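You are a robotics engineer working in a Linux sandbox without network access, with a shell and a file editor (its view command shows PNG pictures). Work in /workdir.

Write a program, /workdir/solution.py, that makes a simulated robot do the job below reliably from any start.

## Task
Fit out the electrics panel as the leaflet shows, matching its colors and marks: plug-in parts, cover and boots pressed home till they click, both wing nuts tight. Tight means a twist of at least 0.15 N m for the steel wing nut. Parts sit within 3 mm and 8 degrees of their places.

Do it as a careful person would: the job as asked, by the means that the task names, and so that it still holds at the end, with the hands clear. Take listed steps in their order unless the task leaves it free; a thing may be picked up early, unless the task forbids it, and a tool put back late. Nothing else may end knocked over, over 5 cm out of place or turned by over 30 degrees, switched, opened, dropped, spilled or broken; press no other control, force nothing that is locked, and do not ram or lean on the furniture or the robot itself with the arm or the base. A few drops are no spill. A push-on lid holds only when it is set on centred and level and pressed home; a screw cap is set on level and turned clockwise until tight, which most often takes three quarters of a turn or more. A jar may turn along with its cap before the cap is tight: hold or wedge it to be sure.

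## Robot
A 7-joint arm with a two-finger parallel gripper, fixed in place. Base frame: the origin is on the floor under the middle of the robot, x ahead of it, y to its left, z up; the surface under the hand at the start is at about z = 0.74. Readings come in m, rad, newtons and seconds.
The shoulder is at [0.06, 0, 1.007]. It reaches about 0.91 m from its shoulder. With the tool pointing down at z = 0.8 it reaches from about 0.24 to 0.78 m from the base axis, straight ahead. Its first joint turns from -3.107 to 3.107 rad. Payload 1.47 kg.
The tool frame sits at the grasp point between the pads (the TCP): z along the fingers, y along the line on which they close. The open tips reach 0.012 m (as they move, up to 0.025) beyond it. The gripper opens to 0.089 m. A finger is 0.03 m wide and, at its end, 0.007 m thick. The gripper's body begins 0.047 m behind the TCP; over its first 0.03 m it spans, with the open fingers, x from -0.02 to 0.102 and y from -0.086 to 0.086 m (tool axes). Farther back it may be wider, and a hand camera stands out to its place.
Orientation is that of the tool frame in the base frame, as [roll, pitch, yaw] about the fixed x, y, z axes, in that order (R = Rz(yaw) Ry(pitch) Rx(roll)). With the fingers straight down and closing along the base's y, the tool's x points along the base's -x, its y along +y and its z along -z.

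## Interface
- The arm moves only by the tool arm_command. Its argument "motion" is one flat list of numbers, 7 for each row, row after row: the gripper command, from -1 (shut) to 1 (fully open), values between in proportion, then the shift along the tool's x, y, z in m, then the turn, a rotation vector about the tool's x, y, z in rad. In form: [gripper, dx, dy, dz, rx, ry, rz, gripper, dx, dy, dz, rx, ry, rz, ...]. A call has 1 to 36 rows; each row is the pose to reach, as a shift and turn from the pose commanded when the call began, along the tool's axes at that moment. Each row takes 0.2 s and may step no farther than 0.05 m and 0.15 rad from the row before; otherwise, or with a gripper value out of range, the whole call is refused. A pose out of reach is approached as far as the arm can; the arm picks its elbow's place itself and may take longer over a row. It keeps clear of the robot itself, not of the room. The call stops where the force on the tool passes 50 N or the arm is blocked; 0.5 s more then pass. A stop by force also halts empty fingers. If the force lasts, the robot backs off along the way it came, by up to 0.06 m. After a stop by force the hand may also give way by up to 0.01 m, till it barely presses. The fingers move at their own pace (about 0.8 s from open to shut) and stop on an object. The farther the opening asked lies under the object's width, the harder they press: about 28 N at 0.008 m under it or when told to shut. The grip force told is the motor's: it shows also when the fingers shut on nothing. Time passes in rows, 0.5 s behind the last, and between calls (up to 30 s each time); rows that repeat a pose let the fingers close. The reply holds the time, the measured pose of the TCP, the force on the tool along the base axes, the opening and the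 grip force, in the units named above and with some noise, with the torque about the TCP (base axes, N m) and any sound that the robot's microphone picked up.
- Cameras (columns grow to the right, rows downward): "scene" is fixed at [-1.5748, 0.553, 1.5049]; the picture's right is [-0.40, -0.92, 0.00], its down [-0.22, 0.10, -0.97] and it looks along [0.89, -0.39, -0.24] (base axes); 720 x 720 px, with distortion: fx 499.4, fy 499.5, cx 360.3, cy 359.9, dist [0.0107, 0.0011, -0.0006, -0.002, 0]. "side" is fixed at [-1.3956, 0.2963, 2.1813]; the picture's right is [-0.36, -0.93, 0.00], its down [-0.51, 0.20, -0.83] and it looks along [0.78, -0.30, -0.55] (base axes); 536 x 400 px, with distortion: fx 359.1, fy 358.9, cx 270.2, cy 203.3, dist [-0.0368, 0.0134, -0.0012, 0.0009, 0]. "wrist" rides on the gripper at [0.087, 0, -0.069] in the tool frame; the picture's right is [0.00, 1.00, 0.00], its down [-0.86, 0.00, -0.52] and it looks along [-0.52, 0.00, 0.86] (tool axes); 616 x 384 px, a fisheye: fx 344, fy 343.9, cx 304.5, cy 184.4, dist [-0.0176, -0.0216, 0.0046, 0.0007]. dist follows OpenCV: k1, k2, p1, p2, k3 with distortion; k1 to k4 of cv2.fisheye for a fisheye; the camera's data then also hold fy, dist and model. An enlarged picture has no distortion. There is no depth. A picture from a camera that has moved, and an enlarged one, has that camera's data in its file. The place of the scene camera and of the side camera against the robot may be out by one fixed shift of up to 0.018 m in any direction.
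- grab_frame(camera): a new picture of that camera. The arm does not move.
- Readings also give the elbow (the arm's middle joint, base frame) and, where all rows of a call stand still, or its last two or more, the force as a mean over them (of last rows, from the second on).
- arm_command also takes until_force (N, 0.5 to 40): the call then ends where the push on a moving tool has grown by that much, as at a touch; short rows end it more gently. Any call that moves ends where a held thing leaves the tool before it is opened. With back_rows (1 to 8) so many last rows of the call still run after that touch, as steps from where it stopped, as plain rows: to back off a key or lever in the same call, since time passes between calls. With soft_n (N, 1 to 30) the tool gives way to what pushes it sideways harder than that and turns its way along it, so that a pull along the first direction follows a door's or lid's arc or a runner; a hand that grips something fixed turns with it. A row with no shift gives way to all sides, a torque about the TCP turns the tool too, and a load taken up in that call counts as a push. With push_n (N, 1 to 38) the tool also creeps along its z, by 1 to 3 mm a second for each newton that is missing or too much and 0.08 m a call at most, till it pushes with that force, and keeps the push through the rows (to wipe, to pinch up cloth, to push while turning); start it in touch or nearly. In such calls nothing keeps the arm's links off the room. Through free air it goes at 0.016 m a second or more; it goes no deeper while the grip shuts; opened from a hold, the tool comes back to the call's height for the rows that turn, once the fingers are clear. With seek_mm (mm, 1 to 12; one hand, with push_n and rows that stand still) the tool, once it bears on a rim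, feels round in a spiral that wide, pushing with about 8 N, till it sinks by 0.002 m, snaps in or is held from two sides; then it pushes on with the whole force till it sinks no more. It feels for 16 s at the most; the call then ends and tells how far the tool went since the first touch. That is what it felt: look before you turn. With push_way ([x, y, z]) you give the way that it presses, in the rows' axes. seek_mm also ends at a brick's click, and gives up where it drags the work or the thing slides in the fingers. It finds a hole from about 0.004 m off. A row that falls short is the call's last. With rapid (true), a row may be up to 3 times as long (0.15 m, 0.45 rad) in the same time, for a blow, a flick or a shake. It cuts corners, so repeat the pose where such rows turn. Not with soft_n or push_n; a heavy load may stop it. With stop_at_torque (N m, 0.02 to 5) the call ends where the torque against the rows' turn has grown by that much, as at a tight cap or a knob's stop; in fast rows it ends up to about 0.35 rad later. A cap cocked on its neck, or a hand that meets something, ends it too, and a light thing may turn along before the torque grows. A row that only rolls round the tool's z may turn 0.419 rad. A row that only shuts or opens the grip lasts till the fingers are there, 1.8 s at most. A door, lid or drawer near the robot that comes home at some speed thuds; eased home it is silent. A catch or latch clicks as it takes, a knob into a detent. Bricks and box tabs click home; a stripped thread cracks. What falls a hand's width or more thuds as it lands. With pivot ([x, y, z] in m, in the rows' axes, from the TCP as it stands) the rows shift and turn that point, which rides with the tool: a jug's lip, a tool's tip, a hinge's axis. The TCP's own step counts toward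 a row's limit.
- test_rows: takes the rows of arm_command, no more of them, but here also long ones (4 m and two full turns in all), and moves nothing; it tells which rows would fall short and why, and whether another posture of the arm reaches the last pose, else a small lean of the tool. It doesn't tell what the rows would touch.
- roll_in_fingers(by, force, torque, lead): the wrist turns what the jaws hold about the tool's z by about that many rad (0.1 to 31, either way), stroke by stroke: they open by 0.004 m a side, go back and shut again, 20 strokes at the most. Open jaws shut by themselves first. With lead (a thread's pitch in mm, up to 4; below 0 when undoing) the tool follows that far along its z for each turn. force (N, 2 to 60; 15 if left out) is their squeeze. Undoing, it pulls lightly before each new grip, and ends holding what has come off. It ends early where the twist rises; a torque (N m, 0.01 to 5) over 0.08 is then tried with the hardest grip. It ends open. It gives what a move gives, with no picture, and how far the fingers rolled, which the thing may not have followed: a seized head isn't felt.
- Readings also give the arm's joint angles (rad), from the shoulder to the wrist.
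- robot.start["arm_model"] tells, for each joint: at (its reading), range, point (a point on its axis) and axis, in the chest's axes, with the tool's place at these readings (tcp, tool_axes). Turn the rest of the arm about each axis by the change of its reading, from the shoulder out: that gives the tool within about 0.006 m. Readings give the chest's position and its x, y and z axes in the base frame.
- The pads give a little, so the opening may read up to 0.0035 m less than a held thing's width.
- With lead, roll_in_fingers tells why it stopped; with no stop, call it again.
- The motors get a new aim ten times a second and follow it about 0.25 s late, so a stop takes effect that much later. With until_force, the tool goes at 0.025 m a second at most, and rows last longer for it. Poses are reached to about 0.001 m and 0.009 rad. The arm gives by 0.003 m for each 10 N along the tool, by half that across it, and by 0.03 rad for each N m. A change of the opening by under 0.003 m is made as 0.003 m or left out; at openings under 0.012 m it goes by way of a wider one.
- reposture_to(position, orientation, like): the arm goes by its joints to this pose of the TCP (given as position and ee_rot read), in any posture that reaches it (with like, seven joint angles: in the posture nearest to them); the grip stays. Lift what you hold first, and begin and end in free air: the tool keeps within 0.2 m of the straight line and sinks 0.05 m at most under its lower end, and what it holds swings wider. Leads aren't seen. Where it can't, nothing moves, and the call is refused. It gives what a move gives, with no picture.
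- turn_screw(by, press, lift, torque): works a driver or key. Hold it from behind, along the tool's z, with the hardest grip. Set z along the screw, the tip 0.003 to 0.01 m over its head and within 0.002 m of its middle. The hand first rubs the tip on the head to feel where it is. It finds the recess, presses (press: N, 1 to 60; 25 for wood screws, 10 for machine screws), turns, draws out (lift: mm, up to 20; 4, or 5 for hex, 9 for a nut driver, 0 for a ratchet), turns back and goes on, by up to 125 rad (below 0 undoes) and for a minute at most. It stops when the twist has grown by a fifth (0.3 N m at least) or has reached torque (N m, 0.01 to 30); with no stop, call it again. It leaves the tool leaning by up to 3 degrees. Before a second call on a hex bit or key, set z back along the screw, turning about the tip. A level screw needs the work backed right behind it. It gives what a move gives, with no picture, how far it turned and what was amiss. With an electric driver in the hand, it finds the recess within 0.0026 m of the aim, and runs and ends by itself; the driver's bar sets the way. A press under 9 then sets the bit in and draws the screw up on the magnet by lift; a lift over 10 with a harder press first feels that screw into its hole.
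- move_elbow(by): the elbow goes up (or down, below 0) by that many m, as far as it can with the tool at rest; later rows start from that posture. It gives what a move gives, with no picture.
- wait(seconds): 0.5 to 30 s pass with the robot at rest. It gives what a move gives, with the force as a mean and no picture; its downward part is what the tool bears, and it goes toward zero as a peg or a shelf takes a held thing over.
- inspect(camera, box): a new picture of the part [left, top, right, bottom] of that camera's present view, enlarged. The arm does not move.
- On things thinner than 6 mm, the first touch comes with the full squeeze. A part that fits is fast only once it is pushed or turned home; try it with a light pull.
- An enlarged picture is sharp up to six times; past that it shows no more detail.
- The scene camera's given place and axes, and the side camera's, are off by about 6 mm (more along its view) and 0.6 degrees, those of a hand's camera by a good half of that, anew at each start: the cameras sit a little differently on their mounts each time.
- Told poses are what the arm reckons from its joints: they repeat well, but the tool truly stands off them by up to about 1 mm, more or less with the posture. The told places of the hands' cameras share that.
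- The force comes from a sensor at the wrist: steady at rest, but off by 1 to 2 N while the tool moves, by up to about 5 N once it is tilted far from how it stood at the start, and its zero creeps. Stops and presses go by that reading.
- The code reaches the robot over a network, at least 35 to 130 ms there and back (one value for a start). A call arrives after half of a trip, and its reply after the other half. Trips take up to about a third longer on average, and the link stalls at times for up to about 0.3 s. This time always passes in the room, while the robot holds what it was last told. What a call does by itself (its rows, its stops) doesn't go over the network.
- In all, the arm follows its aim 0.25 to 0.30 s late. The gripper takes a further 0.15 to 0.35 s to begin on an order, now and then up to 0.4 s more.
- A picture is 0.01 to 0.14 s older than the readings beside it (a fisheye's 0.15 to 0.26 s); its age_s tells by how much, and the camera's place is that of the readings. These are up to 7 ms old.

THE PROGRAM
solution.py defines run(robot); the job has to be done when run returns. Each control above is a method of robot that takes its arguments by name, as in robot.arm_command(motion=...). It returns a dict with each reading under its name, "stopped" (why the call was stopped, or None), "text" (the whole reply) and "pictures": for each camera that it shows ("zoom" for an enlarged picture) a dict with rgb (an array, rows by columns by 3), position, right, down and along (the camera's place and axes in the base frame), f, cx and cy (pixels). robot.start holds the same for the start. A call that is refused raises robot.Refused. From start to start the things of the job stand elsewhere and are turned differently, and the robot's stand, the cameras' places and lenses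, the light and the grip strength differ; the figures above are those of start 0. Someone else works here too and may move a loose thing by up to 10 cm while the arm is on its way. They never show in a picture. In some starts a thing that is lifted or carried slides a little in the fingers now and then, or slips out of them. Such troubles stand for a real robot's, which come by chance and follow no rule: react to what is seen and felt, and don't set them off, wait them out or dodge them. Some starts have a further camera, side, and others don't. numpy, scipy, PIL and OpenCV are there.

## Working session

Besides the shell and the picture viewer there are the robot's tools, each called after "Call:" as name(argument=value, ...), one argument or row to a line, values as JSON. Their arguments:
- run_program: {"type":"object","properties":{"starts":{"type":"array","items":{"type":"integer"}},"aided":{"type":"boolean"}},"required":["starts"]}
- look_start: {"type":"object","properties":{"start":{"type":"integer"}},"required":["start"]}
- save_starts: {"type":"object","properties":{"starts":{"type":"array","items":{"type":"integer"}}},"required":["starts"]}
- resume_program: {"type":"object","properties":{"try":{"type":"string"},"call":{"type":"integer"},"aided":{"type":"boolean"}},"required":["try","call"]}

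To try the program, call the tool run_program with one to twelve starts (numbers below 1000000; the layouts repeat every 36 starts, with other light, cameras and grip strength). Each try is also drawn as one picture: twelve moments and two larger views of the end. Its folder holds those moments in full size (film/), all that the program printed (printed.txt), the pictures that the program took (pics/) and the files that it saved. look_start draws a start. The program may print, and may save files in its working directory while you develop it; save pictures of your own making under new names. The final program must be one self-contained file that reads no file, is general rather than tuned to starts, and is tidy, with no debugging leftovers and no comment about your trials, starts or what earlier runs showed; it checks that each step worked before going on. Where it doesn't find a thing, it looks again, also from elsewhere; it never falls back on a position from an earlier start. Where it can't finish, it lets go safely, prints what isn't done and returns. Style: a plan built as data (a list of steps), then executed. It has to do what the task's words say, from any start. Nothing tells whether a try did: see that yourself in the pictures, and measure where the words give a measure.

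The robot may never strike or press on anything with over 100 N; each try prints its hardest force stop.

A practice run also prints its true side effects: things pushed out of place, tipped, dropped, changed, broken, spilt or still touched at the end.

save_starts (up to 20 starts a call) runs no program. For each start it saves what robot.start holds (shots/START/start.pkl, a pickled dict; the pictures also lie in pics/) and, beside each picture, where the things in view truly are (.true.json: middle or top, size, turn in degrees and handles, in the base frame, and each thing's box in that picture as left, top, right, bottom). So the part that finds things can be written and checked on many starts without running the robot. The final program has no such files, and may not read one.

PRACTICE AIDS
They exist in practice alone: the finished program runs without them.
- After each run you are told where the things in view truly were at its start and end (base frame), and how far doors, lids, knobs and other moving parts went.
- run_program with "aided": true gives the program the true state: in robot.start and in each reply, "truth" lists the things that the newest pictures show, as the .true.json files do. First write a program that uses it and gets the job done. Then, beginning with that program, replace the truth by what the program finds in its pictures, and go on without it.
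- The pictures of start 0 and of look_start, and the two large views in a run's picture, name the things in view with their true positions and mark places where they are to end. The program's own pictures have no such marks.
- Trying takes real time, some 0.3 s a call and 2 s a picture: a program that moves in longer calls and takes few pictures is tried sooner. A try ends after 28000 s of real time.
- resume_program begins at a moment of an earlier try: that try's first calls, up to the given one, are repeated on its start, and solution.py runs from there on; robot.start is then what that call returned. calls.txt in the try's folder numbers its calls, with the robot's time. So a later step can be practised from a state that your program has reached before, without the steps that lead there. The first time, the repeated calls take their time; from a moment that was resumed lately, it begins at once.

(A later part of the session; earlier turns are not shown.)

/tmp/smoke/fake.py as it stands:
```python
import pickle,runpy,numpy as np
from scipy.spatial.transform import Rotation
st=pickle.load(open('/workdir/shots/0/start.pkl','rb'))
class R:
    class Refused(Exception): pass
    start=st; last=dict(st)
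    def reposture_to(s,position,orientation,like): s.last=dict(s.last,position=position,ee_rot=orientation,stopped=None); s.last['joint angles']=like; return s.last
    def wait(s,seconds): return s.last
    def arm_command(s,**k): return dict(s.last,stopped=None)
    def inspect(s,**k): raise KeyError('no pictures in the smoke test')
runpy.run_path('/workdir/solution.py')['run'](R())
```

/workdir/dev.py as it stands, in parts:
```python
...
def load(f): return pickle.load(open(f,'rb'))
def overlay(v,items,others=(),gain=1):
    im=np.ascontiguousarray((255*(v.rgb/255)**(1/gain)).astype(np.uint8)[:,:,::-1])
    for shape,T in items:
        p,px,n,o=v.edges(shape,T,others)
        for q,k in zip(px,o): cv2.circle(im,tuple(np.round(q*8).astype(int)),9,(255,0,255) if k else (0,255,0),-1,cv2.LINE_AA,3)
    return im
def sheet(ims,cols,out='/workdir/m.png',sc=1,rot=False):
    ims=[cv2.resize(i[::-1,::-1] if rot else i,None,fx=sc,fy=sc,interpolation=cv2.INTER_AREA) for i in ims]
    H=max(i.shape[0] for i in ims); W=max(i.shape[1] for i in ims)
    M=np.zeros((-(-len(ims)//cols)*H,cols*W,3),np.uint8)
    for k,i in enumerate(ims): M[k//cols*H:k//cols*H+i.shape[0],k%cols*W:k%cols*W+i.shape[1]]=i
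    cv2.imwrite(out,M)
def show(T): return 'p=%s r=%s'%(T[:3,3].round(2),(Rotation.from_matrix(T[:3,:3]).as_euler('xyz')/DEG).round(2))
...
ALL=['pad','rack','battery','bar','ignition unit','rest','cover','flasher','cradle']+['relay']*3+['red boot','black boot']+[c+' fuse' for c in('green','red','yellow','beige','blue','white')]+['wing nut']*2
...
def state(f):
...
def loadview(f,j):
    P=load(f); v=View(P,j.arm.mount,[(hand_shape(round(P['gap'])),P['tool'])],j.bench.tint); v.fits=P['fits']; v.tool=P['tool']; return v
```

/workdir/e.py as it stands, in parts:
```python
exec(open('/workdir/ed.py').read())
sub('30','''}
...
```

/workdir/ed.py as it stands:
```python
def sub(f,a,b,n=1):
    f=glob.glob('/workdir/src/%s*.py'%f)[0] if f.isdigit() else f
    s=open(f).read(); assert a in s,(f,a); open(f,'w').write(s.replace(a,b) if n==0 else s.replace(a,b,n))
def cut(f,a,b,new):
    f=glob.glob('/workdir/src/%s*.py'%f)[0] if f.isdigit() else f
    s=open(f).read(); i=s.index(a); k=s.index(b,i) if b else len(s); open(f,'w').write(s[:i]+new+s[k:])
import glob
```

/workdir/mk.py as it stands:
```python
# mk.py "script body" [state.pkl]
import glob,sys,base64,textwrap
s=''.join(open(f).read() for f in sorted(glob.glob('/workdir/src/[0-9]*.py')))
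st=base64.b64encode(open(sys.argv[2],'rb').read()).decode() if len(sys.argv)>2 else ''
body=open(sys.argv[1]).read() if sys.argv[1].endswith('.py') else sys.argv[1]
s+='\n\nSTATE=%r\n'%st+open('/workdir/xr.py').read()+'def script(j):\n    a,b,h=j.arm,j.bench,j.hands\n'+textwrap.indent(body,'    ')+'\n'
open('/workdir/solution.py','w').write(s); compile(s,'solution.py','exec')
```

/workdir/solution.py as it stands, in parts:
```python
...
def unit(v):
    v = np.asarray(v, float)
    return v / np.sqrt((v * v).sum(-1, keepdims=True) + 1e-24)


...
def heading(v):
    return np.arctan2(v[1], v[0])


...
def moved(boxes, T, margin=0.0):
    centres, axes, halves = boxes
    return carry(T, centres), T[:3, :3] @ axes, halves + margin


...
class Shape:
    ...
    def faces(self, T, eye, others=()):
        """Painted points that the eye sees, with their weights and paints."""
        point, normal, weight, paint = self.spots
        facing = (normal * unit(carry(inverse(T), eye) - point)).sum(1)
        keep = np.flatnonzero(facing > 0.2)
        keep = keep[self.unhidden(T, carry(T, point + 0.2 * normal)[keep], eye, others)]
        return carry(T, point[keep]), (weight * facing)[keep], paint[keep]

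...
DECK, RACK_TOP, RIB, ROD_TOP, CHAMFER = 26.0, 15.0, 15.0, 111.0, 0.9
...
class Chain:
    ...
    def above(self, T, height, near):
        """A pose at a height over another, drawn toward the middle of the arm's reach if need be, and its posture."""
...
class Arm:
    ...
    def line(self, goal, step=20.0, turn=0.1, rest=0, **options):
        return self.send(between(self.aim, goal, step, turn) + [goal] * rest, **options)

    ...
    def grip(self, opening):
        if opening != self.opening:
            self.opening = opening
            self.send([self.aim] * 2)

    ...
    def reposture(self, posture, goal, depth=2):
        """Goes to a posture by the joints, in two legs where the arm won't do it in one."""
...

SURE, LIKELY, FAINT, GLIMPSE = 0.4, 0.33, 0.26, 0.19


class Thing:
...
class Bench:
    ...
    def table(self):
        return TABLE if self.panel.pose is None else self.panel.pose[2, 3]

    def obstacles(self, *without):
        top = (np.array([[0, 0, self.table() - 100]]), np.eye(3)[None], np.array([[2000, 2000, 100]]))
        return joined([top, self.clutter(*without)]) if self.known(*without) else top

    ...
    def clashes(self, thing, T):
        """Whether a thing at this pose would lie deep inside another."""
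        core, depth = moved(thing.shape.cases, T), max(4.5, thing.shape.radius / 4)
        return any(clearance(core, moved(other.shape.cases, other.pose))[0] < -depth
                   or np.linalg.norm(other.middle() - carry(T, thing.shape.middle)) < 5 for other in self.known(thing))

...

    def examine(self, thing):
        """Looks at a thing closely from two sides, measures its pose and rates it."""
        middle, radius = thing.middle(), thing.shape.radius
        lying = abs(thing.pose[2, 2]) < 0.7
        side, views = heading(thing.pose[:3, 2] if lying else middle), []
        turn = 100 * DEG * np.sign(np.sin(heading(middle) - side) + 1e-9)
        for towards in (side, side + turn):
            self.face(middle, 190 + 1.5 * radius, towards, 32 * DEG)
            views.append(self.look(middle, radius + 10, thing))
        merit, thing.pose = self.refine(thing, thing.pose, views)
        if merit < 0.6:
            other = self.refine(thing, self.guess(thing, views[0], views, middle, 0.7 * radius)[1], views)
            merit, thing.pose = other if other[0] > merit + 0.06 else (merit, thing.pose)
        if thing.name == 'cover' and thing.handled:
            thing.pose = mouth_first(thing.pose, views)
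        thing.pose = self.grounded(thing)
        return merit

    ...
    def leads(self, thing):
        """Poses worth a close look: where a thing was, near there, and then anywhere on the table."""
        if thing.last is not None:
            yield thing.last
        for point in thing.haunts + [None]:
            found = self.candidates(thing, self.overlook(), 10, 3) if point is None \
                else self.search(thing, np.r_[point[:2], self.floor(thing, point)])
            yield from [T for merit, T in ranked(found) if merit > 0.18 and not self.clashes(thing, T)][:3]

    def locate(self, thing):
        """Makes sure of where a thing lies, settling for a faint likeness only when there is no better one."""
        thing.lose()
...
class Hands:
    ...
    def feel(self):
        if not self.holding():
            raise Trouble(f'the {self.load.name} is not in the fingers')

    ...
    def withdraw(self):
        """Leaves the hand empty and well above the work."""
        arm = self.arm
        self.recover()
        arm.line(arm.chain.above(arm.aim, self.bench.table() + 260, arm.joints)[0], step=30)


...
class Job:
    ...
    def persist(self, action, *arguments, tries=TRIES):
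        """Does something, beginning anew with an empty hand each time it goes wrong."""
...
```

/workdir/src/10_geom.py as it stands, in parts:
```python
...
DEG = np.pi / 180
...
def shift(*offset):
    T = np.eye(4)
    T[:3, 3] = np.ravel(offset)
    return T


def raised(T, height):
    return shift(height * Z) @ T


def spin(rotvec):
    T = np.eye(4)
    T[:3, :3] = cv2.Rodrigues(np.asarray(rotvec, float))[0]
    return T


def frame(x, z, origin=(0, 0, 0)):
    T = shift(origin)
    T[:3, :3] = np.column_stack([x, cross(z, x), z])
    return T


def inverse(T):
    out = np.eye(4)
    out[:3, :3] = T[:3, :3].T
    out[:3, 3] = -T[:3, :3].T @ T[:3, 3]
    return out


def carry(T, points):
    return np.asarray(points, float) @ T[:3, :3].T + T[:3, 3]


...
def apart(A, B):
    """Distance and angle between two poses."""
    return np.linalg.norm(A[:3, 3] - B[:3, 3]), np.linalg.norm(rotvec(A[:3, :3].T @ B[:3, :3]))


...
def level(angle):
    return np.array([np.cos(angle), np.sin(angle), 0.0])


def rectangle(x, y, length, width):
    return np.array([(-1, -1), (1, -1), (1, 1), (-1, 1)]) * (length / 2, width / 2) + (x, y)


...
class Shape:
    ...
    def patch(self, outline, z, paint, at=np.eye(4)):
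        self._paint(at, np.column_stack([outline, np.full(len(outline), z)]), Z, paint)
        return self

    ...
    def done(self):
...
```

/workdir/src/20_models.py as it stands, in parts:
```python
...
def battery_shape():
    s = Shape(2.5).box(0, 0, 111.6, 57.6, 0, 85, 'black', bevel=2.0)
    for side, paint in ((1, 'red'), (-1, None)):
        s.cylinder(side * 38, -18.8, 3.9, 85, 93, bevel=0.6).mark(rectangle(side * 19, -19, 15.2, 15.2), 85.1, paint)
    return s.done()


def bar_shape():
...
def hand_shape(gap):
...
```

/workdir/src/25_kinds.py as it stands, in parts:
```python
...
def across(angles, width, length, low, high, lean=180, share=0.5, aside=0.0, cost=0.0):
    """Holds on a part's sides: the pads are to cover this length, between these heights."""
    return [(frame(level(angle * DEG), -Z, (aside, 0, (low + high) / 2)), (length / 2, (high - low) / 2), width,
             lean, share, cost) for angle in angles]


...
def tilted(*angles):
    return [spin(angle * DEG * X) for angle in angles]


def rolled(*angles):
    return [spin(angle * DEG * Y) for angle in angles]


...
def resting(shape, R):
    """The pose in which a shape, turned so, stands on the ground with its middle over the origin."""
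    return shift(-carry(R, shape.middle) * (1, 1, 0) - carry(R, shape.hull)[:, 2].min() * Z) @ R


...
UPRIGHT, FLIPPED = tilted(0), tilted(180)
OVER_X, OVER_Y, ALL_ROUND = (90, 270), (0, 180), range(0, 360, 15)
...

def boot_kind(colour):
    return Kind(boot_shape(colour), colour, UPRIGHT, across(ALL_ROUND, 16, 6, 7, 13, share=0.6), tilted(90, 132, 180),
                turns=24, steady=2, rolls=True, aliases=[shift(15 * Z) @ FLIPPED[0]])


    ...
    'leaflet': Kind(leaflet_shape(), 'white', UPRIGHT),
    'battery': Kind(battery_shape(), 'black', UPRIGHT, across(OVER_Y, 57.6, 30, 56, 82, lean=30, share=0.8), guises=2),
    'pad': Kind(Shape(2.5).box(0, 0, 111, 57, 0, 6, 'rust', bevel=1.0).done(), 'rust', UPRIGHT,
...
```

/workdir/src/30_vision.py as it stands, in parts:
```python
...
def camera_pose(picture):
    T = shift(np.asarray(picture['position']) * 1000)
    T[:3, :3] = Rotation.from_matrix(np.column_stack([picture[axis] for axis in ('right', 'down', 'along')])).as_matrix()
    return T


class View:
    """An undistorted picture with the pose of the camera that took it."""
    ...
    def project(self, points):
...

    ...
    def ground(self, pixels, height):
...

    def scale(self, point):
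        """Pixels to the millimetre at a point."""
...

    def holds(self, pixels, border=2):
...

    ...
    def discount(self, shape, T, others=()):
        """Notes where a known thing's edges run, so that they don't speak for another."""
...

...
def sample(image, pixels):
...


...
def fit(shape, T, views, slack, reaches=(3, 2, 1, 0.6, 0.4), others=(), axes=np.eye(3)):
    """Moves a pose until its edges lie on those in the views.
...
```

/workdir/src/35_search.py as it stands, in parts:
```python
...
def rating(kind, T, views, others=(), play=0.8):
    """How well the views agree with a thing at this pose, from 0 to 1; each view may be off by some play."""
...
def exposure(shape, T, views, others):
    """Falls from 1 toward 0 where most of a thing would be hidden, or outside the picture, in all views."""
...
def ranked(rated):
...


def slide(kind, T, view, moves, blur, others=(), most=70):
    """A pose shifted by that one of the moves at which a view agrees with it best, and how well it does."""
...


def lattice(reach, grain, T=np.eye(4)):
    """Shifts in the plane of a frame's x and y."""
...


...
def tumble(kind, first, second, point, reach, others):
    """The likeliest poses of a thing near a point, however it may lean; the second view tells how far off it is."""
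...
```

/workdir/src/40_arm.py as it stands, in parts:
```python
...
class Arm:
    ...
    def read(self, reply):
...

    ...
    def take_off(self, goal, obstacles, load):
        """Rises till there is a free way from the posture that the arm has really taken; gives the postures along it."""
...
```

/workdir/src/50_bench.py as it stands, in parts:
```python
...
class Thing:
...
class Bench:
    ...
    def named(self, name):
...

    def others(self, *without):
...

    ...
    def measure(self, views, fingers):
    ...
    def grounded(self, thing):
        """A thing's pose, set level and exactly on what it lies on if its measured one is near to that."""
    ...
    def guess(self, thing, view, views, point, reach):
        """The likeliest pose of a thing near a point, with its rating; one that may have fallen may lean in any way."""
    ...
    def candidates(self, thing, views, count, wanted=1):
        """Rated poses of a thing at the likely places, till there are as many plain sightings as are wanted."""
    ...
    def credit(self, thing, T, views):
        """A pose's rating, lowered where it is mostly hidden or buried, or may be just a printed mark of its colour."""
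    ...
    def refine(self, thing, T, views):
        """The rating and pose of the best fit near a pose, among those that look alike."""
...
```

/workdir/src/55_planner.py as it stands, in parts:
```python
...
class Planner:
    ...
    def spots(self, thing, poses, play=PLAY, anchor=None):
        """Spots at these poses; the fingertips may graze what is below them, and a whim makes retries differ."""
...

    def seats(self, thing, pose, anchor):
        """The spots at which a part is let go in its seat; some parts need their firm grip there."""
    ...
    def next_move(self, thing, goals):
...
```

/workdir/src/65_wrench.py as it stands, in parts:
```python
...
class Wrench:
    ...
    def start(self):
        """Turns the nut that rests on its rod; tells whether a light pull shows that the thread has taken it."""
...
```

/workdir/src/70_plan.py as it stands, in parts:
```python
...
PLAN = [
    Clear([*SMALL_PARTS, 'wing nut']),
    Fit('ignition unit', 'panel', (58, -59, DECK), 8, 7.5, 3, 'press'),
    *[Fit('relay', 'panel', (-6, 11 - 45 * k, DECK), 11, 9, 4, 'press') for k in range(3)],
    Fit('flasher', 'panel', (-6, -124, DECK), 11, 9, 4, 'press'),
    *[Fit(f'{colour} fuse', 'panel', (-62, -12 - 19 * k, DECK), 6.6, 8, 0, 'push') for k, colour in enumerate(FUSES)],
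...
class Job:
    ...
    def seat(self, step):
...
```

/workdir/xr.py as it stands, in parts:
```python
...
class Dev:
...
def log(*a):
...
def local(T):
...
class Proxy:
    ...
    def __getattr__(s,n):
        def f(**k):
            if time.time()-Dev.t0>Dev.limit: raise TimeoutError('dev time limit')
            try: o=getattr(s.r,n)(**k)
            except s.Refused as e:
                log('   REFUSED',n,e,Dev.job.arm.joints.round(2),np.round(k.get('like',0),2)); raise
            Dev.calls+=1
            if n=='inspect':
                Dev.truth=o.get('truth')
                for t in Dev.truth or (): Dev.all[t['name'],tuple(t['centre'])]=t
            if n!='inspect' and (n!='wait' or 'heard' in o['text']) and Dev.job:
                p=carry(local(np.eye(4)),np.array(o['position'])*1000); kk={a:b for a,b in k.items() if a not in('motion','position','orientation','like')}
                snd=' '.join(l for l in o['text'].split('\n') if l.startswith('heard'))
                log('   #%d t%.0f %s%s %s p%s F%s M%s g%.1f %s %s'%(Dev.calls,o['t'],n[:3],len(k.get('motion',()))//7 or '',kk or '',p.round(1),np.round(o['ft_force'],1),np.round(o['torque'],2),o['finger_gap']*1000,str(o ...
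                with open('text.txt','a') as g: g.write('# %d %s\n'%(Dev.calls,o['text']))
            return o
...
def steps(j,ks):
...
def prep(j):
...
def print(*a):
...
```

```bash
cd /workdir; cat >> dev.py <<'E'

import json,os
def pic(d,n):
    P=json.load(open('%s/pics/%03d_zoom.json'%(d,n))); P['rgb']=cv2.imread('%s/pics/%03d_zoom.png'%(d,n))[:,:,::-1].copy(); return P
def fromrun(d,battery,yaw,n):
    """job of a clean run, calibrated, with the first n plan steps done"""
    j=Job(type('R',(),dict(start=load('shots/%s/start.pkl'%d.split('start')[1]),Refused=KeyError))); a,b=j.arm,j.bench
    ns=sorted(int(os.path.basename(f).split('_')[0]) for f in glob.glob(d+'/pics/*_zoom.png'))
    def V(k,gap=88):
        P=pic(d,k); tool=camera_pose(P)@inverse(a.seat); v=View(P,a.mount,[(hand_shape(gap),tool)],b.tint); v.tool=tool; return v
    b.panel.pose=shift(*battery,740)@spin(yaw*DEG*Z)@shift(0,-95,0); fingers=[]
    for k,g in zip(ns[5:7],(24,70)):
        v=V(k); v.cover=[]; fingers.append((v,hand_shape(g),v.tool,None))
    b.measure([V(k) for k in ns[1:5]],fingers); b.tint=np.median([V(k).tint for k in ns[7:17]],0)
    b.things+=[Thing(x) for x in ALL]+[Thing('leaflet',b.panel.pose@shift(320,0,0))]
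    for s in PLAN[:n]:
        if isinstance(s,Fit):
            t=next(t for t in b.things if t.name==s.part and not t.fixed); t.pose=j.seat(s); t.fixed=t.handled=True
    def look(k,*without,gap=88):
        v=V(k,gap)
        for shape,T in b.others(*without):
            if shape.radius>30: v.discount(shape,T)
        return v
    j.look=look; return j
def upto(f,n):
    j=state(f); b=j.bench
    for s in PLAN[:n]:
        if isinstance(s,Fit):
            t=next(t for t in b.things if t.name==s.part and not t.fixed); t.pose=j.seat(s); t.fixed=t.handled=True
    return j
E
sed -n '/^class Shape/,/^def clearance/p' src/10_geom.py
```

```text
class Shape:
    """A rigid thing made of convex prisms: its edges, painted faces and bounding boxes."""

    def __init__(self, step):
        self.step = step
        self.edges, self.spots, self.solids, self.cases, self.corners = [], [], [], [], []

    def _line(self, at, a, b, side, face, radius=0.0, kind=0, inset=0.8):
        length = np.linalg.norm(b - a)
        if length < 1.2:
            return
        inset = min(inset + radius * (kind == 0), length / 2)
        count = max(1, round((length - 2 * inset) / self.step))
        along = (b - a) / length
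        for s in inset + (np.arange(count) + 0.5) / count * (length - 2 * inset):
            axes = [at[:3, :3] @ v for v in (along, side, face)]
            self.edges.append([*carry(at, a + along * s), *np.ravel(axes), radius, kind])

    def _paint(self, at, corners, normal, paint):
        if paint is None:
            return
        middle = corners.mean(0)
        area = np.linalg.norm(cross(corners, np.roll(corners, -1, 0)).sum(0)) / 2
        points = [middle] + [middle + 0.62 * (c - middle) for c in corners[::1 + len(corners) // 7]]
        for point in points:
            self.spots.append((carry(at, point), at[:3, :3] @ normal, area ** 0.7 / len(points), paint))

    def prism(self, outline, low, high, paint=None, bevel=0.0, foot=None, at=np.eye(4), radius=0.0, seen=True):
        outline = np.column_stack([outline, np.zeros(len(outline))])
        following = np.roll(outline, -1, 0)
        sides, foot = unit(cross(following - outline, Z)), bevel if foot is None else foot
        for a, b, side, before in zip(outline, following, sides, np.roll(sides, 1, 0)):
            if not seen:
                break
            for z, face, rounding in ((high - bevel, Z, bevel), (low + foot, -Z, foot)):
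                lift = z * Z - rounding * side
                self._line(at, a + lift, b + lift, side, face, rounding, inset=0.0 if radius else 0.8)
            if not radius:
                corner = a - bevel * (side + before) / (1 + side @ before)
                self._line(at, corner + low * Z, corner + high * Z, side, before, bevel)
            wall = np.array([a + low * Z, b + low * Z, b + high * Z, a + high * Z])
            self._paint(at, wall, side, paint)
        if radius and seen:
            for kind in (1, -1):
                middle = outline.mean(0)
                self._line(at, middle + (low + foot) * Z, middle + (high - bevel) * Z, Z, Z, radius, kind)
        self._paint(at, outline + high * Z, Z, paint)
        self._paint(at, outline + low * Z, -Z, paint)
        normals = np.vstack([sides, Z, -Z]) @ at[:3, :3].T
        offsets = np.r_[(sides * outline).sum(1), high, -low] + normals @ at[:3, 3]
        self.solids.append(np.column_stack([normals, offsets - 0.45 * bevel - 0.05]))
        points = np.vstack([outline + low * Z, outline + high * Z])
        self.corners.append(carry(at, points))
        least, most = points.min(0), points.max(0)
        self.cases.append((carry(at, (least + most) / 2), at[:3, :3], (most - least) / 2))
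        return self

    def box(self, x, y, length, width, low, high, paint=None, **options):
        return self.prism(rectangle(x, y, length, width), low, high, paint, **options)

    def cylinder(self, x, y, radius, low, high, paint=None, **options):
        count = 24 if radius > 6 else 12
        outline = ring(radius * (1 + 3 / count ** 2), count) + (x, y)
        return self.prism(outline, low, high, paint, radius=radius, **options)

    def cap(self, height):
        """Gives the last prism a chamfered top, which takes room but shows no edges of its own."""
        centre, axes, halves = self.cases.pop()
        self.cases.append((centre + height / 2 * Z, axes, halves + height / 2 * Z))
        return self

    def mark(self, outline, z, paint=None, at=np.eye(4)):
        outline = np.column_stack([outline, np.full(len(outline), z)])
        for a, b in zip(outline, np.roll(outline, -1, 0)):
            self._line(at, a, b, Z, Z, inset=0.3)
        low, high = np.sort(carry(at, [outline.min(0) - 0.5, outline.max(0) + 0.5]), axis=0)
        self.spots = [spot for spot in self.spots if (spot[0] < low).any() or (spot[0] > high).any()]
        self._paint(at, outline + 0.1 * Z, Z, paint)
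        return self

    def patch(self, outline, z, paint, at=np.eye(4)):
        self._paint(at, np.column_stack([outline, np.full(len(outline), z)]), Z, paint)
        return self

    def dots(self, points, z, paint, weight):
        self.spots += [(np.array([x, y, z]), np.sign(z) * Z, weight, paint) for x, y in points]
        return self

    def done(self):
        self.planes = np.vstack(self.solids)
        self.first_plane = np.cumsum([0] + [len(s) for s in self.solids[:-1]])
        self.edges = np.array(self.edges).reshape(-1, 14)
        self.hull = np.vstack(self.corners)
        self.middle = (self.hull.min(0) + self.hull.max(0)) / 2
        self.radius = np.linalg.norm(self.hull - self.middle, axis=1).max()
        self.cases = tuple(np.array(column) for column in zip(*self.cases))
        self.spots = tuple(np.array(column) for column in zip(*self.spots))
        return self

    def contains(self, T, points):
        outside = carry(inverse(T), points) @ self.planes[:, :3].T - self.planes[:, 3]
        return (np.maximum.reduceat(outside, self.first_plane, axis=1) < 0).any(1)

    def hides(self, T, points, eye):
        """Which points this shape, at pose T, hides from the eye."""
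        back = inverse(T)
        normals, offsets = self.planes[:, :3], self.planes[:, 3]
        start = carry(back, points) @ normals.T - offsets
        end = normals @ carry(back, eye) - offsets
        with np.errstate(divide='ignore', invalid='ignore'):
            crossing = start / (start - end)
        enter = np.where(start > 0, np.where(end < 0, crossing, 2.0), 0.0)
        leave = np.where((start <= 0) & (end > 0), crossing, 1.0)
        enter = np.maximum.reduceat(enter, self.first_plane, axis=1)
        return (enter < np.minimum.reduceat(leave, self.first_plane, axis=1)).any(1)

    def unhidden(self, T, points, eye, others):
        free = ~self.hides(T, points, eye)
        centres = np.array([pose[:3, :3] @ shape.middle + pose[:3, 3] for shape, pose in others]).reshape(-1, 3)
        gaps = np.linalg.norm(cross(centres - eye, unit(carry(T, self.middle) - eye)), axis=1) - self.radius
        for gap, (shape, pose) in zip(gaps, others):
            if gap < shape.radius:
                free &= ~shape.hides(pose, points, eye)
        return free

    def faces(self, T, eye, others=()):
        """Painted points that the eye sees, with their weights and paints."""
        point, normal, weight, paint = self.spots
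        facing = (normal * unit(carry(inverse(T), eye) - point)).sum(1)
        keep = np.flatnonzero(facing > 0.2)
        keep = keep[self.unhidden(T, carry(T, point + 0.2 * normal)[keep], eye, others)]
        return carry(T, point[keep]), (weight * facing)[keep], paint[keep]

    def outline(self, T, eye, others=()):
        """Points and directions of the edges that the eye sees, and which of them are silhouette."""
        edges = self.edges
        point, along, side, face = (edges[:, i:i + 3] for i in (0, 3, 6, 9))
        radius, kind = edges[:, 12:13], edges[:, 13]
        sight = unit(carry(inverse(T), eye) - point)
        front, top = (side * sight).sum(1) > 0.06, (face * sight).sum(1) > 0.06
        outward = unit(cross(along, sight))
        outward *= np.where(kind != 0, kind, np.sign((outward * (side + face)).sum(1)))[:, None]
        crease = front & top & (kind == 0)
        outward[crease] = unit(side + face)[crease]
        keep = front | top | (kind != 0)
        point = (point + radius * outward)[keep]
        probe = carry(T, point + 0.15 * outward[keep] + 0.3 * sight[keep])
        free = self.unhidden(T, probe, eye, others)
        return carry(T, point[free]), along[keep][free] @ T[:3, :3].T, ~crease[keep][free]
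```

```bash
cd /workdir; cat > t71.py <<'E'
exec(open('dev.py').read())
d='runs/059_start279'; j=fromrun(d,(360,447),45,14); b=j.bench; t=b.named('battery'); t.handled=True; K=t.kind
print(show(b.panel.pose),show(j.arm.mount))
V=[j.look(k) for k in (1100,1103)]
mid=V[0].ground(np.array(V[0].rgb.shape[1::-1])/2,770)
best=[]
for R in tilted(90,-90):
    for yaw in range(0,360,10):
        T=shift(*mid[:2],740)@spin(yaw*DEG*Z)@resting(K.shape,R); best.append(slide(K,T,V[0],lattice(50,5),4))
out=[]
for m,T in ranked(best)[:6]:
    T=fit(K.shape,T,V,(8,8,8,8,8,8),(10,6,4,3,2,1,.6,.4)); out.append((rating(K,T,V),T)); print(round(out[-1][0],2),show(T))
T=ranked(out)[0][1]; pickle.dump(T,open('/tmp/bat.pkl','wb'))
s=np.sign(T[2,1]); xs,zs=np.meshgrid(np.arange(-60,60,.2),np.arange(95,-5,-.2))
face=sample(V[1].rgb,V[1].project(carry(T,np.dstack([xs,0*xs+s*28.8,zs]))))[:,:,::-1].copy()
y=(face[...,2].astype(int)-face[...,0])>60; r=np.flatnonzero(y.mean(1)>0.4); c=np.flatnonzero(y.mean(0)>0.25); print('band z',zs[r[[0,-1]],0],'x',xs[0,c[[0,-1]]],s)
sheet([overlay(V[0],[(K.shape,T)]),overlay(V[1],[(K.shape,T)]),face],3,sc=0.7)
t.pose=T; print('guess now',b.guess(t,V[0],V,carry(T,K.shape.middle),50)[0])
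E
python3 t71.py
```

```text
p=[425.88 378.94 740.33] r=[-0.01  0.12 44.86] p=[ 2.58 -0.11  2.55] r=[ 0.15 -0.03 -0.04]
0.43 p=[277.47 456.86 774.32] r=[ 89.71  -5.89 -81.2 ]
0.48 p=[277.52 456.81 774.24] r=[-89.72   6.    98.76]
0.43 p=[277.48 456.85 774.31] r=[ 89.72  -5.92 -81.21]
0.43 p=[277.47 456.86 774.33] r=[ 89.72  -5.9  -81.2 ]
0.48 p=[277.52 456.81 774.23] r=[-89.71   6.    98.76]
0.42 p=[193.46 443.91 774.74] r=[90.31  5.92 98.79]
band z [67.8 32. ] x [-55.   56.2] -1.0
guess now 0.3525777609338078
```

View /workdir/m.png

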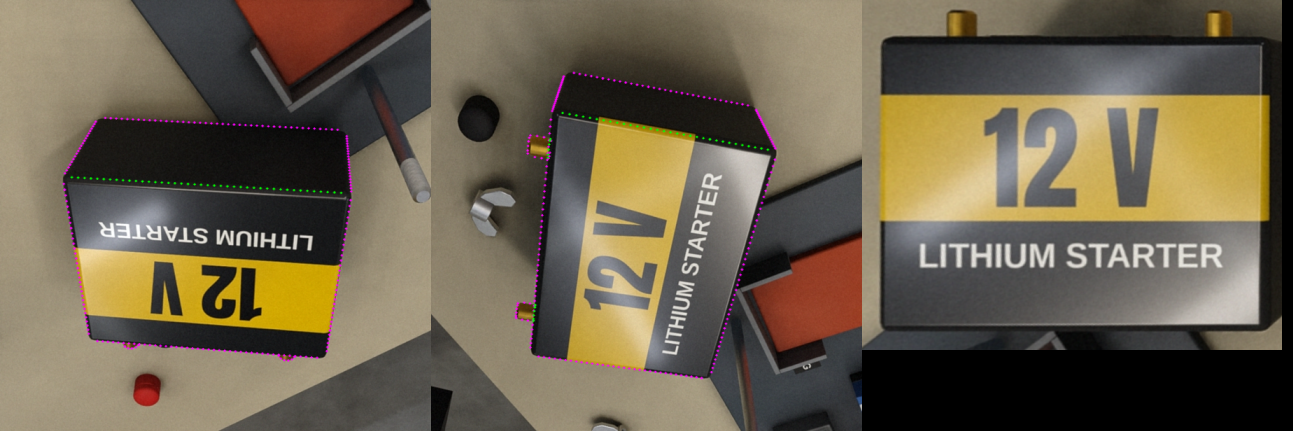

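```bash
cd /workdir; python3 - <<'E'
exec(open('/workdir/ed.py').read())
sub('25','''def boot_kind(colour):''','''def battery_holds():
    """The hold from above, and one from top to foot by which a battery that lies on its side is stood on its end."""
    toppled = [(frame(side * X, level(angle * DEG), 42.5 * Z - 14 * level(angle * DEG)), (12, 8), 85, 30, 0.8, 1.0)
               for angle in OVER_X for side in (1, -1)]
    return across(OVER_Y, 57.6, 30, 56, 82, lean=30, share=0.8) + toppled


def boot_kind(colour):''')
sub('25','''UPRIGHT, across(OVER_Y, 57.6, 30, 56, 82, lean=30, share=0.8), guises=2),''','''UPRIGHT, battery_holds(), rolled(90, -90) + tilted(90, -90),
                    guises=2, steady=3, aliases=[shift(85 * Z) @ FLIPPED[0]]),''')
sub('20','''85.1, paint)
    return s.done()''','''85.1, paint)
        for x in (-42, 42):
            s.patch(rectangle(x, 50, 20, 26), 28.8, 'yellow', at=frame(side * X, -side * Y))
    return s.done()''')
E
grep -n -A6 "^def frame" src/10_geom.py; cat > t72.py <<'E'
exec(open('dev.py').read())
d='runs/059_start279'; j=fromrun(d,(360,447),45,14); b=j.bench; t=b.named('battery'); t.handled=True; K=t.kind
print(K.shape.spots[0][K.shape.spots[3]=='yellow'][::5])
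for ks in ((1100,1103),(1115,1118),(1129,1132),(1143,1146)):
    V=[j.look(k) for k in ks]; mid=V[0].ground(np.array(V[0].rgb.shape[1::-1])/2,770); t0=time.time()
    m,T=b.guess(t,V[0],V,mid,50); m2,T2=b.refine(t,T,V); print(ks,round(m,2),round(m2,2),show(T2),round(time.time()-t0))
V=[j.look(k) for k in (1093,1096)]; print([(round(m,2),show(T)) for m,T in ranked(b.candidates(t,V,6,2))[:3]])
t.pose=T2; t.pose=b.grounded(t)
for hop in range(4):
    t0=time.time(); goals=j.planner.seats(t,raised(j.seat(PLAN[14]),-1),b.panel); m=j.planner.next_move(t,goals)
    if isinstance(m,Drag): print('drag',m.way); t.pose=shift(m.way)@t.pose; continue
    print('%.1f'%m.cost,m.width,'pick',show(t.pose@m.hold),'to',show(m.spot.pose),m.spot in goals,round(time.time()-t0)); t.pose=m.spot.pose
    if m.spot in goals: break
E
python3 t72.py; cat > t73.py <<'E'
exec(open('dev.py').read())
d='runs/059_start278'; j=fromrun(d,(430,377),45,17); b=j.bench; t=next(t for t in b.things if t.name=='wing nut' and not t.fixed); t.handled=True; K=t.kind
P=b.panel.pose; true=np.array([505,304,772.]); print(carry(inverse(P),true))
for f in sorted(glob.glob(d+'/pics/*_zoom.json'),key=lambda f:int(os.path.basename(f).split('_')[0])):
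    n=int(os.path.basename(f).split('_')[0])
    if n<1345: continue
    J=json.load(open(f)); J['rgb']=np.zeros((616,616,3)); v=View(J,j.arm.mount,tint=np.ones(3)); px=v.project(true)
    if v.holds(px,30) and v.scale(true)>4: print(n,px.round(),round(v.scale(true),1),carry(inverse(P),v.eye).round(),end='; ')
E
python3 t73.py
```

```text
42:def frame(x, z, origin=(0, 0, 0)):
43-    T = shift(origin)
44-    T[:3, :3] = np.column_stack([x, cross(z, x), z])
45-    return T
46-
47-
48-def inverse(T):
[[-42.  -28.8  50. ]
 [ 42.  -28.8  50. ]
 [ 42.   28.8  50. ]
 [-42.   28.8  50. ]]
(1100, 1103) 0.42 0.53 p=[277.52 456.83 774.26] r=[-89.74   6.01  98.77] 6
(1115, 1118) 0.39 0.49 p=[282.57 423.03 784.15] r=[100.61   0.04 -80.65] 8
(1129, 1132) 0.38 0.48 p=[282.33 434.32 784.11] r=[100.83  -0.12 -84.45] 6
(1143, 1146) 0.44 0.57 p=[289.1  448.76 776.38] r=[-91.7    6.3   91.72] 5
[(np.float64(0.49), 'p=[275.59 457.07 771.72] r=[ 90.75  -6.19 -81.16]'), (np.float64(0.48), 'p=[276.1  456.59 772.88] r=[-90.72   5.21  98.51]'), (np.float64(0.46), 'p=[277.51 457.17 774.88] r=[-89.88   5.    98.56]')]
2.9 85 pick p=[246.64 447.57 789.63] r=[180.    20.    91.81] to p=[646.16 -57.79 796.13] r=[-60. -90.   0.] False 1
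2.0 57.6 pick p=[610.26   4.4  797.15] r=[-180.  -70.  -60.] to p=[358.89 446.3  751.3 ] r=[-0.01  0.12 44.86] True 0
[ 1.94 -9.36 31.34]
1349 [ 58. 156.] 9.9 [104. -68. 240.]; 1368 [ 98. 297.] 9.5 [  47. -134.  238.]; 1374 [100. 294.] 9.5 [  47. -133.  238.]; 1392 [102. 300.] 9.5 [  45. -135.  239.]; 1398 [107. 304.] 9.5 [  44. -135.  239.]; 1474 [ 50. 146.] 9.9 [103. -69. 240.]; 1547 [ 85. 283.] 9.6 [  53. -130.  239.]; 1628 [ 99. 290.] 9.5 [  51. -131.  238.]; 1695 [ 66. 233.] 9.7 [  72. -114.  238.]; 1768 [ 53. 148.] 9.9 [103. -69. 239.]; 1847 [ 90. 285.] 9.5 [  51. -130.  238.]; 1987 [ 49. 137.] 10.0 [ 88. -85. 238.]; <sys>:0: UserWarning: Gimbal lock detected. Setting third angle to zero since it is not possible to uniquely determine all angles.
```

```bash
cd /workdir; cat > t74.py <<'E'
exec(open('dev.py').read())
import re
for d in sorted(glob.glob('runs/058_*')):
    L=open(d+'/log.txt').read(); fs=sorted(glob.glob(d+'/state*.pkl'),key=lambda f:int(re.findall(r'\d+',f)[-1])); out=[]
    vs=[]
    for f in sorted(glob.glob(d+'/v*.pkl')):
        P=load(f)
        if [x for x in P['fits'] if x[1]=='battery']: vs.append((int(f[-8:-4]),f))
    pairs=[(a,b) for a,b in zip(vs,vs[1:]) if b[0]-a[0]==3 and a[0]>200]
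    for (n,fa),(_,fb) in pairs[:2]:
        j=state([f for f in fs if int(re.findall(r'\d+',f)[-1])<n][-1]); b=j.bench; t=b.named('battery'); V=[loadview(f,j) for f in (fa,fb)]
        m,_,T=[x for x in V[0].fits if x[1]=='battery'][0]; m2,T2=b.refine(t,T,V); out.append('%.2f>%.2f d%.1f/%.1f'%(m,m2-0.05,apart(T,T2)[0],apart(T,T2)[1]/DEG))
    print(d[-3:],out)
E
python3 t74.py; cat > t75.py <<'E'
exec(open('dev.py').read())
d='runs/059_start278'; j=fromrun(d,(430,377),45,17); b=j.bench; t=next(t for t in b.things if t.name=='wing nut' and not t.fixed); t.handled=True; K=t.kind
P=b.panel.pose; true=np.array([505,304,772.]); V=[j.look(k) for k in (1349,1368)]; O=b.others(t)
out=ranked((b.credit(t,T,V),T) for T in tumble(K,V[0],V[1],true,8,O)); m,T=b.refine(t,out[0][1],V); print([round(x[0],2) for x in out],m,show(inverse(P)@T),carry(T,K.shape.middle))
W=[j.look(k) for k in (1355,1358)]
def crop(v,r=40):
    im=overlay(v,[(K.shape,T)],O); x,y=v.project(true).astype(int); r=int(r*v.scale(true)); raw=v.rgb[:,:,::-1]
    return [cv2.resize(cv2.getRectSubPix(np.ascontiguousarray(i),(2*r,2*r),(int(x),int(y))),(320,320),interpolation=cv2.INTER_CUBIC) for i in (raw,im)]
sheet(crop(V[0],25)+crop(V[1],25)+crop(W[0])+crop(W[1]),4,rot=True); pickle.dump(T,open('/tmp/nut.pkl','wb'))
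print('wide',b.credit(t,T,W),[ (round(rating(K,T,[v],O),2),round(exposure(K.shape,T,[v],O),2)) for v in V+W])
t.pose=T; t0=time.time(); goals=j.planner.seats(t,j.seat(PLAN[17]),b.panel)
try:
    m=j.planner.next_move(t,goals); print(('drag',show(inverse(P)@m.hand),m.gap,m.way@P[:3,:3]) if isinstance(m,Drag) else (m.cost,m.width,show(inverse(P)@T@m.hold),show(inverse(P)@m.spot.pose)),time.time()-t0)
except Trouble as e: print(e)
E
python3 t75.py
```

```text
267 ['0.71>0.71 d0.0/0.0', '0.51>0.55 d1.1/0.8']
268 ['0.63>0.62 d0.6/0.5', '0.50>0.57 d0.0/0.0']
269 ['0.76>0.75 d0.9/0.7', '0.52>0.60 d0.0/0.0']
270 ['0.55>0.55 d0.6/0.6', '0.50>0.56 d0.4/0.4']
271 ['0.58>0.55 d2.4/2.0', '0.49>0.56 d0.1/0.0']
272 ['0.60>0.60 d0.0/0.0', '0.50>0.57 d0.8/0.6']
275 ['0.60>0.58 d0.8/0.7', '0.51>0.56 d0.1/0.1']
276 ['0.68>0.67 d1.0/0.7', '0.10>0.10 d0.0/0.0']
277 ['0.61>0.61 d0.6/0.5', '0.56>0.57 d0.0/0.1']
[np.float64(0.4), np.float64(0.36), np.float64(0.34), np.float64(0.31), np.float64(0.16), np.float64(0.1)] 0.3929217137907172 p=[ 10.34 -12.03  27.06] r=[  50.82   31.83 -149.63] [505.82 306.98 772.23]
wide 0.08165883531967666 [(np.float64(0.32), 1.0), (np.float64(0.5), np.float64(0.63)), (np.float64(0.1), 1.0), (np.float64(0.07), 1.0)]
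('drag', 'p=[-34.24   8.02  55.86] r=[-179.96  -20.01   89.99]', 88, array([60.62, 35.  , -0.03])) 4.606948137283325
```

View /workdir/m.png

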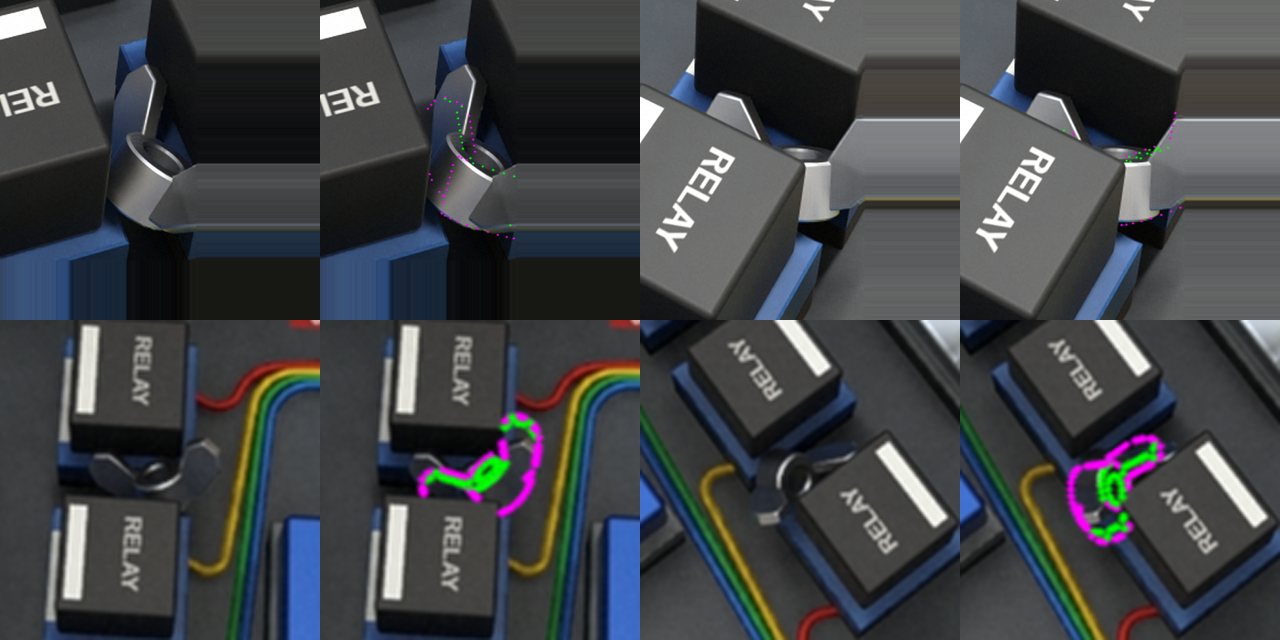

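```bash
cd /workdir; python3 - <<'E'
exec(open('/workdir/ed.py').read())
sub('50','''    def examine(self, thing):
        """Looks at a thing closely from two sides, measures its pose and rates it."""
        middle, radius = thing.middle(), thing.shape.radius
        lying = abs(thing.pose[2, 2]) < 0.7
        side, views = heading(thing.pose[:3, 2] if lying else middle), []
        turn = 100 * DEG * np.sign(np.sin(heading(middle) - side) + 1e-9)
        for towards in (side, side + turn):
            self.face(middle, 190 + 1.5 * radius, towards, 32 * DEG)
''','''    def vantages(self, thing):
        """Two sides and tilts from which to look at a thing; a fallen one may show only along a gap and from above."""
        middle, ahead, others = thing.middle(), heading(self.panel.pose[:3, 0]), self.others(thing)
        side = heading(thing.pose[:3, 2] if abs(thing.pose[2, 2]) < 0.7 else middle)
        turn = 100 * DEG * np.sign(np.sin(heading(middle) - side) + 1e-9)

        def shown(towards):
            eye = middle + 220 * (level(towards) * np.sin(SLANT) + Z * np.cos(SLANT))
            return thing.shape.faces(thing.pose, eye, others)[1].sum() / thing.shape.faces(thing.pose, eye)[1].sum()

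        if thing.handled and thing.shape.radius < 30 and min(shown(side), shown(side + turn)) < 0.45:
            return (max(ahead + np.array([0, 90, -90]) * DEG, key=shown), SLANT), (ahead, 0)
        return (side, SLANT), (side + turn, SLANT)

    def examine(self, thing):
        """Looks at a thing closely from two sides, measures its pose and rates it."""
        middle, radius, views = thing.middle(), thing.shape.radius, []
        for side, tilt in self.vantages(thing):
            self.face(middle, 190 + 1.5 * radius, side, tilt)
''')
sub('50','''0.4, 0.33, 0.26, 0.19
''','''0.4, 0.33, 0.26, 0.19
SLANT = 32 * DEG
''')
sub('50','''where a thing was, near there, and then anywhere on the table."""''','''where a thing was, near there, anywhere on the table, and in the gaps between sockets."""''')
sub('50','''not self.clashes(thing, T)][:3]
''','''not self.clashes(thing, T)][:3]
        if thing.handled and thing.shape.radius < 20:
            yield from [self.panel.pose @ shift(-6, -11.5 - 45 * k, DECK - 2) @ thing.kind.rests[0] for k in range(3)]
''')
E
cat >> xr.py <<'E'
def spills(j,ks):
    rng=np.random.default_rng(int(abs(j.arm.robot.start['position'][0]+j.arm.robot.start['position'][1])*1e6)); h=j.hands; a=j.arm; b=j.bench; _c=h.carry_to; todo=['battery','gap','nut']
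    Job.persist.__kwdefaults__['tries']=4; Dev.limit=2300
    def let_go(way):
        old=a.opening; a.opening=h.width+14; log('DROP',h.load.name,show(local(a.pose@h.seating)))
        a.line(shift(way)@a.aim,step=17); a.grip(old); h.feel()
    def carry_to(target):
        goal=target@inverse(h.seating); load=[moved(h.load.shape.cases,h.seating)]; P=b.panel.pose
        if h.load.name=='battery' and 'battery' in todo:
            todo.remove('battery'); a.line(raised(a.aim,50)); k=rng.integers(3)
            a.line(a.aim@spin(np.array([(0.7,0.1,0),(-0.7,-0.1,0),(0.1,-0.85,0)][k]))); let_go(20*Z)
        if h.load.name=='wing nut' and h.width<4 and 'gap' in todo:
            todo.remove('gap'); x,y,z=carry(inverse(P),carry(a.aim,(0,0,0))); g=min((-11.5,-56.5),key=lambda g:abs(g-y)+rng.normal())
            a.line(shift(P[:3,:3]@(-6-x+rng.normal()*4,g-y+rng.normal()*2,0))@a.aim); let_go(3*Z)
        if h.load.name=='wing nut' and h.width<4 and 'nut' in todo and Dev.second:
            todo.remove('nut'); stops=a.take_off(goal,b.obstacles(),load); f=rng.uniform(0.05,0.7); a.reposture(a.joints+f*(stops[0]-a.joints),goal)
            let_go(30*unit((goal-a.aim)[:3,3]*(1,1,0))+10*Z)
        _c(target)
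    h.carry_to=carry_to; prep(j)
    for k in ks: Dev.second=k==17; steps(j,[k])
    j.hands.withdraw()
E
python3 mk.py "spills(j,[0,1,2,3,4,5,12,13,14,15,16,17])"; cd /tmp/smoke 2>/dev/null && { rm -f log.txt; python3 fake.py; grep Error log.txt | sort | uniq -c; }; cd /workdir; cat sum.sh
```

```text
      4     def inspect(s,**k): raise KeyError('no pictures in the smoke test')
      4 KeyError: 'no pictures in the smoke test'
#!/bin/bash
# sum.sh RUN : troubles and ends of each start
for d in /workdir/runs/$1_*; do echo "## $(basename $d) $(grep 'snapshot.* end' $d/log.txt | cut -c13-)"; awk '/^=== snapshot/{for(i=1;i<=NF;i++) if($i=="step") st=$(i+1)+1; n=$3} /^PRINT trying|STEP FAILED|Error|passed its limit|thud|crack/{sub(/PRINT trying again: /,""); if($0~/^   #/){print "  s" st+0, $1, ($0~/limit/?"FORCE STOP":"") , substr($0,index($0,"heard")>0?index($0,"heard"):length($0))} else print "  s" st+0 " (from " n "): " substr($0,1,120)}' $d/log.txt; done
```

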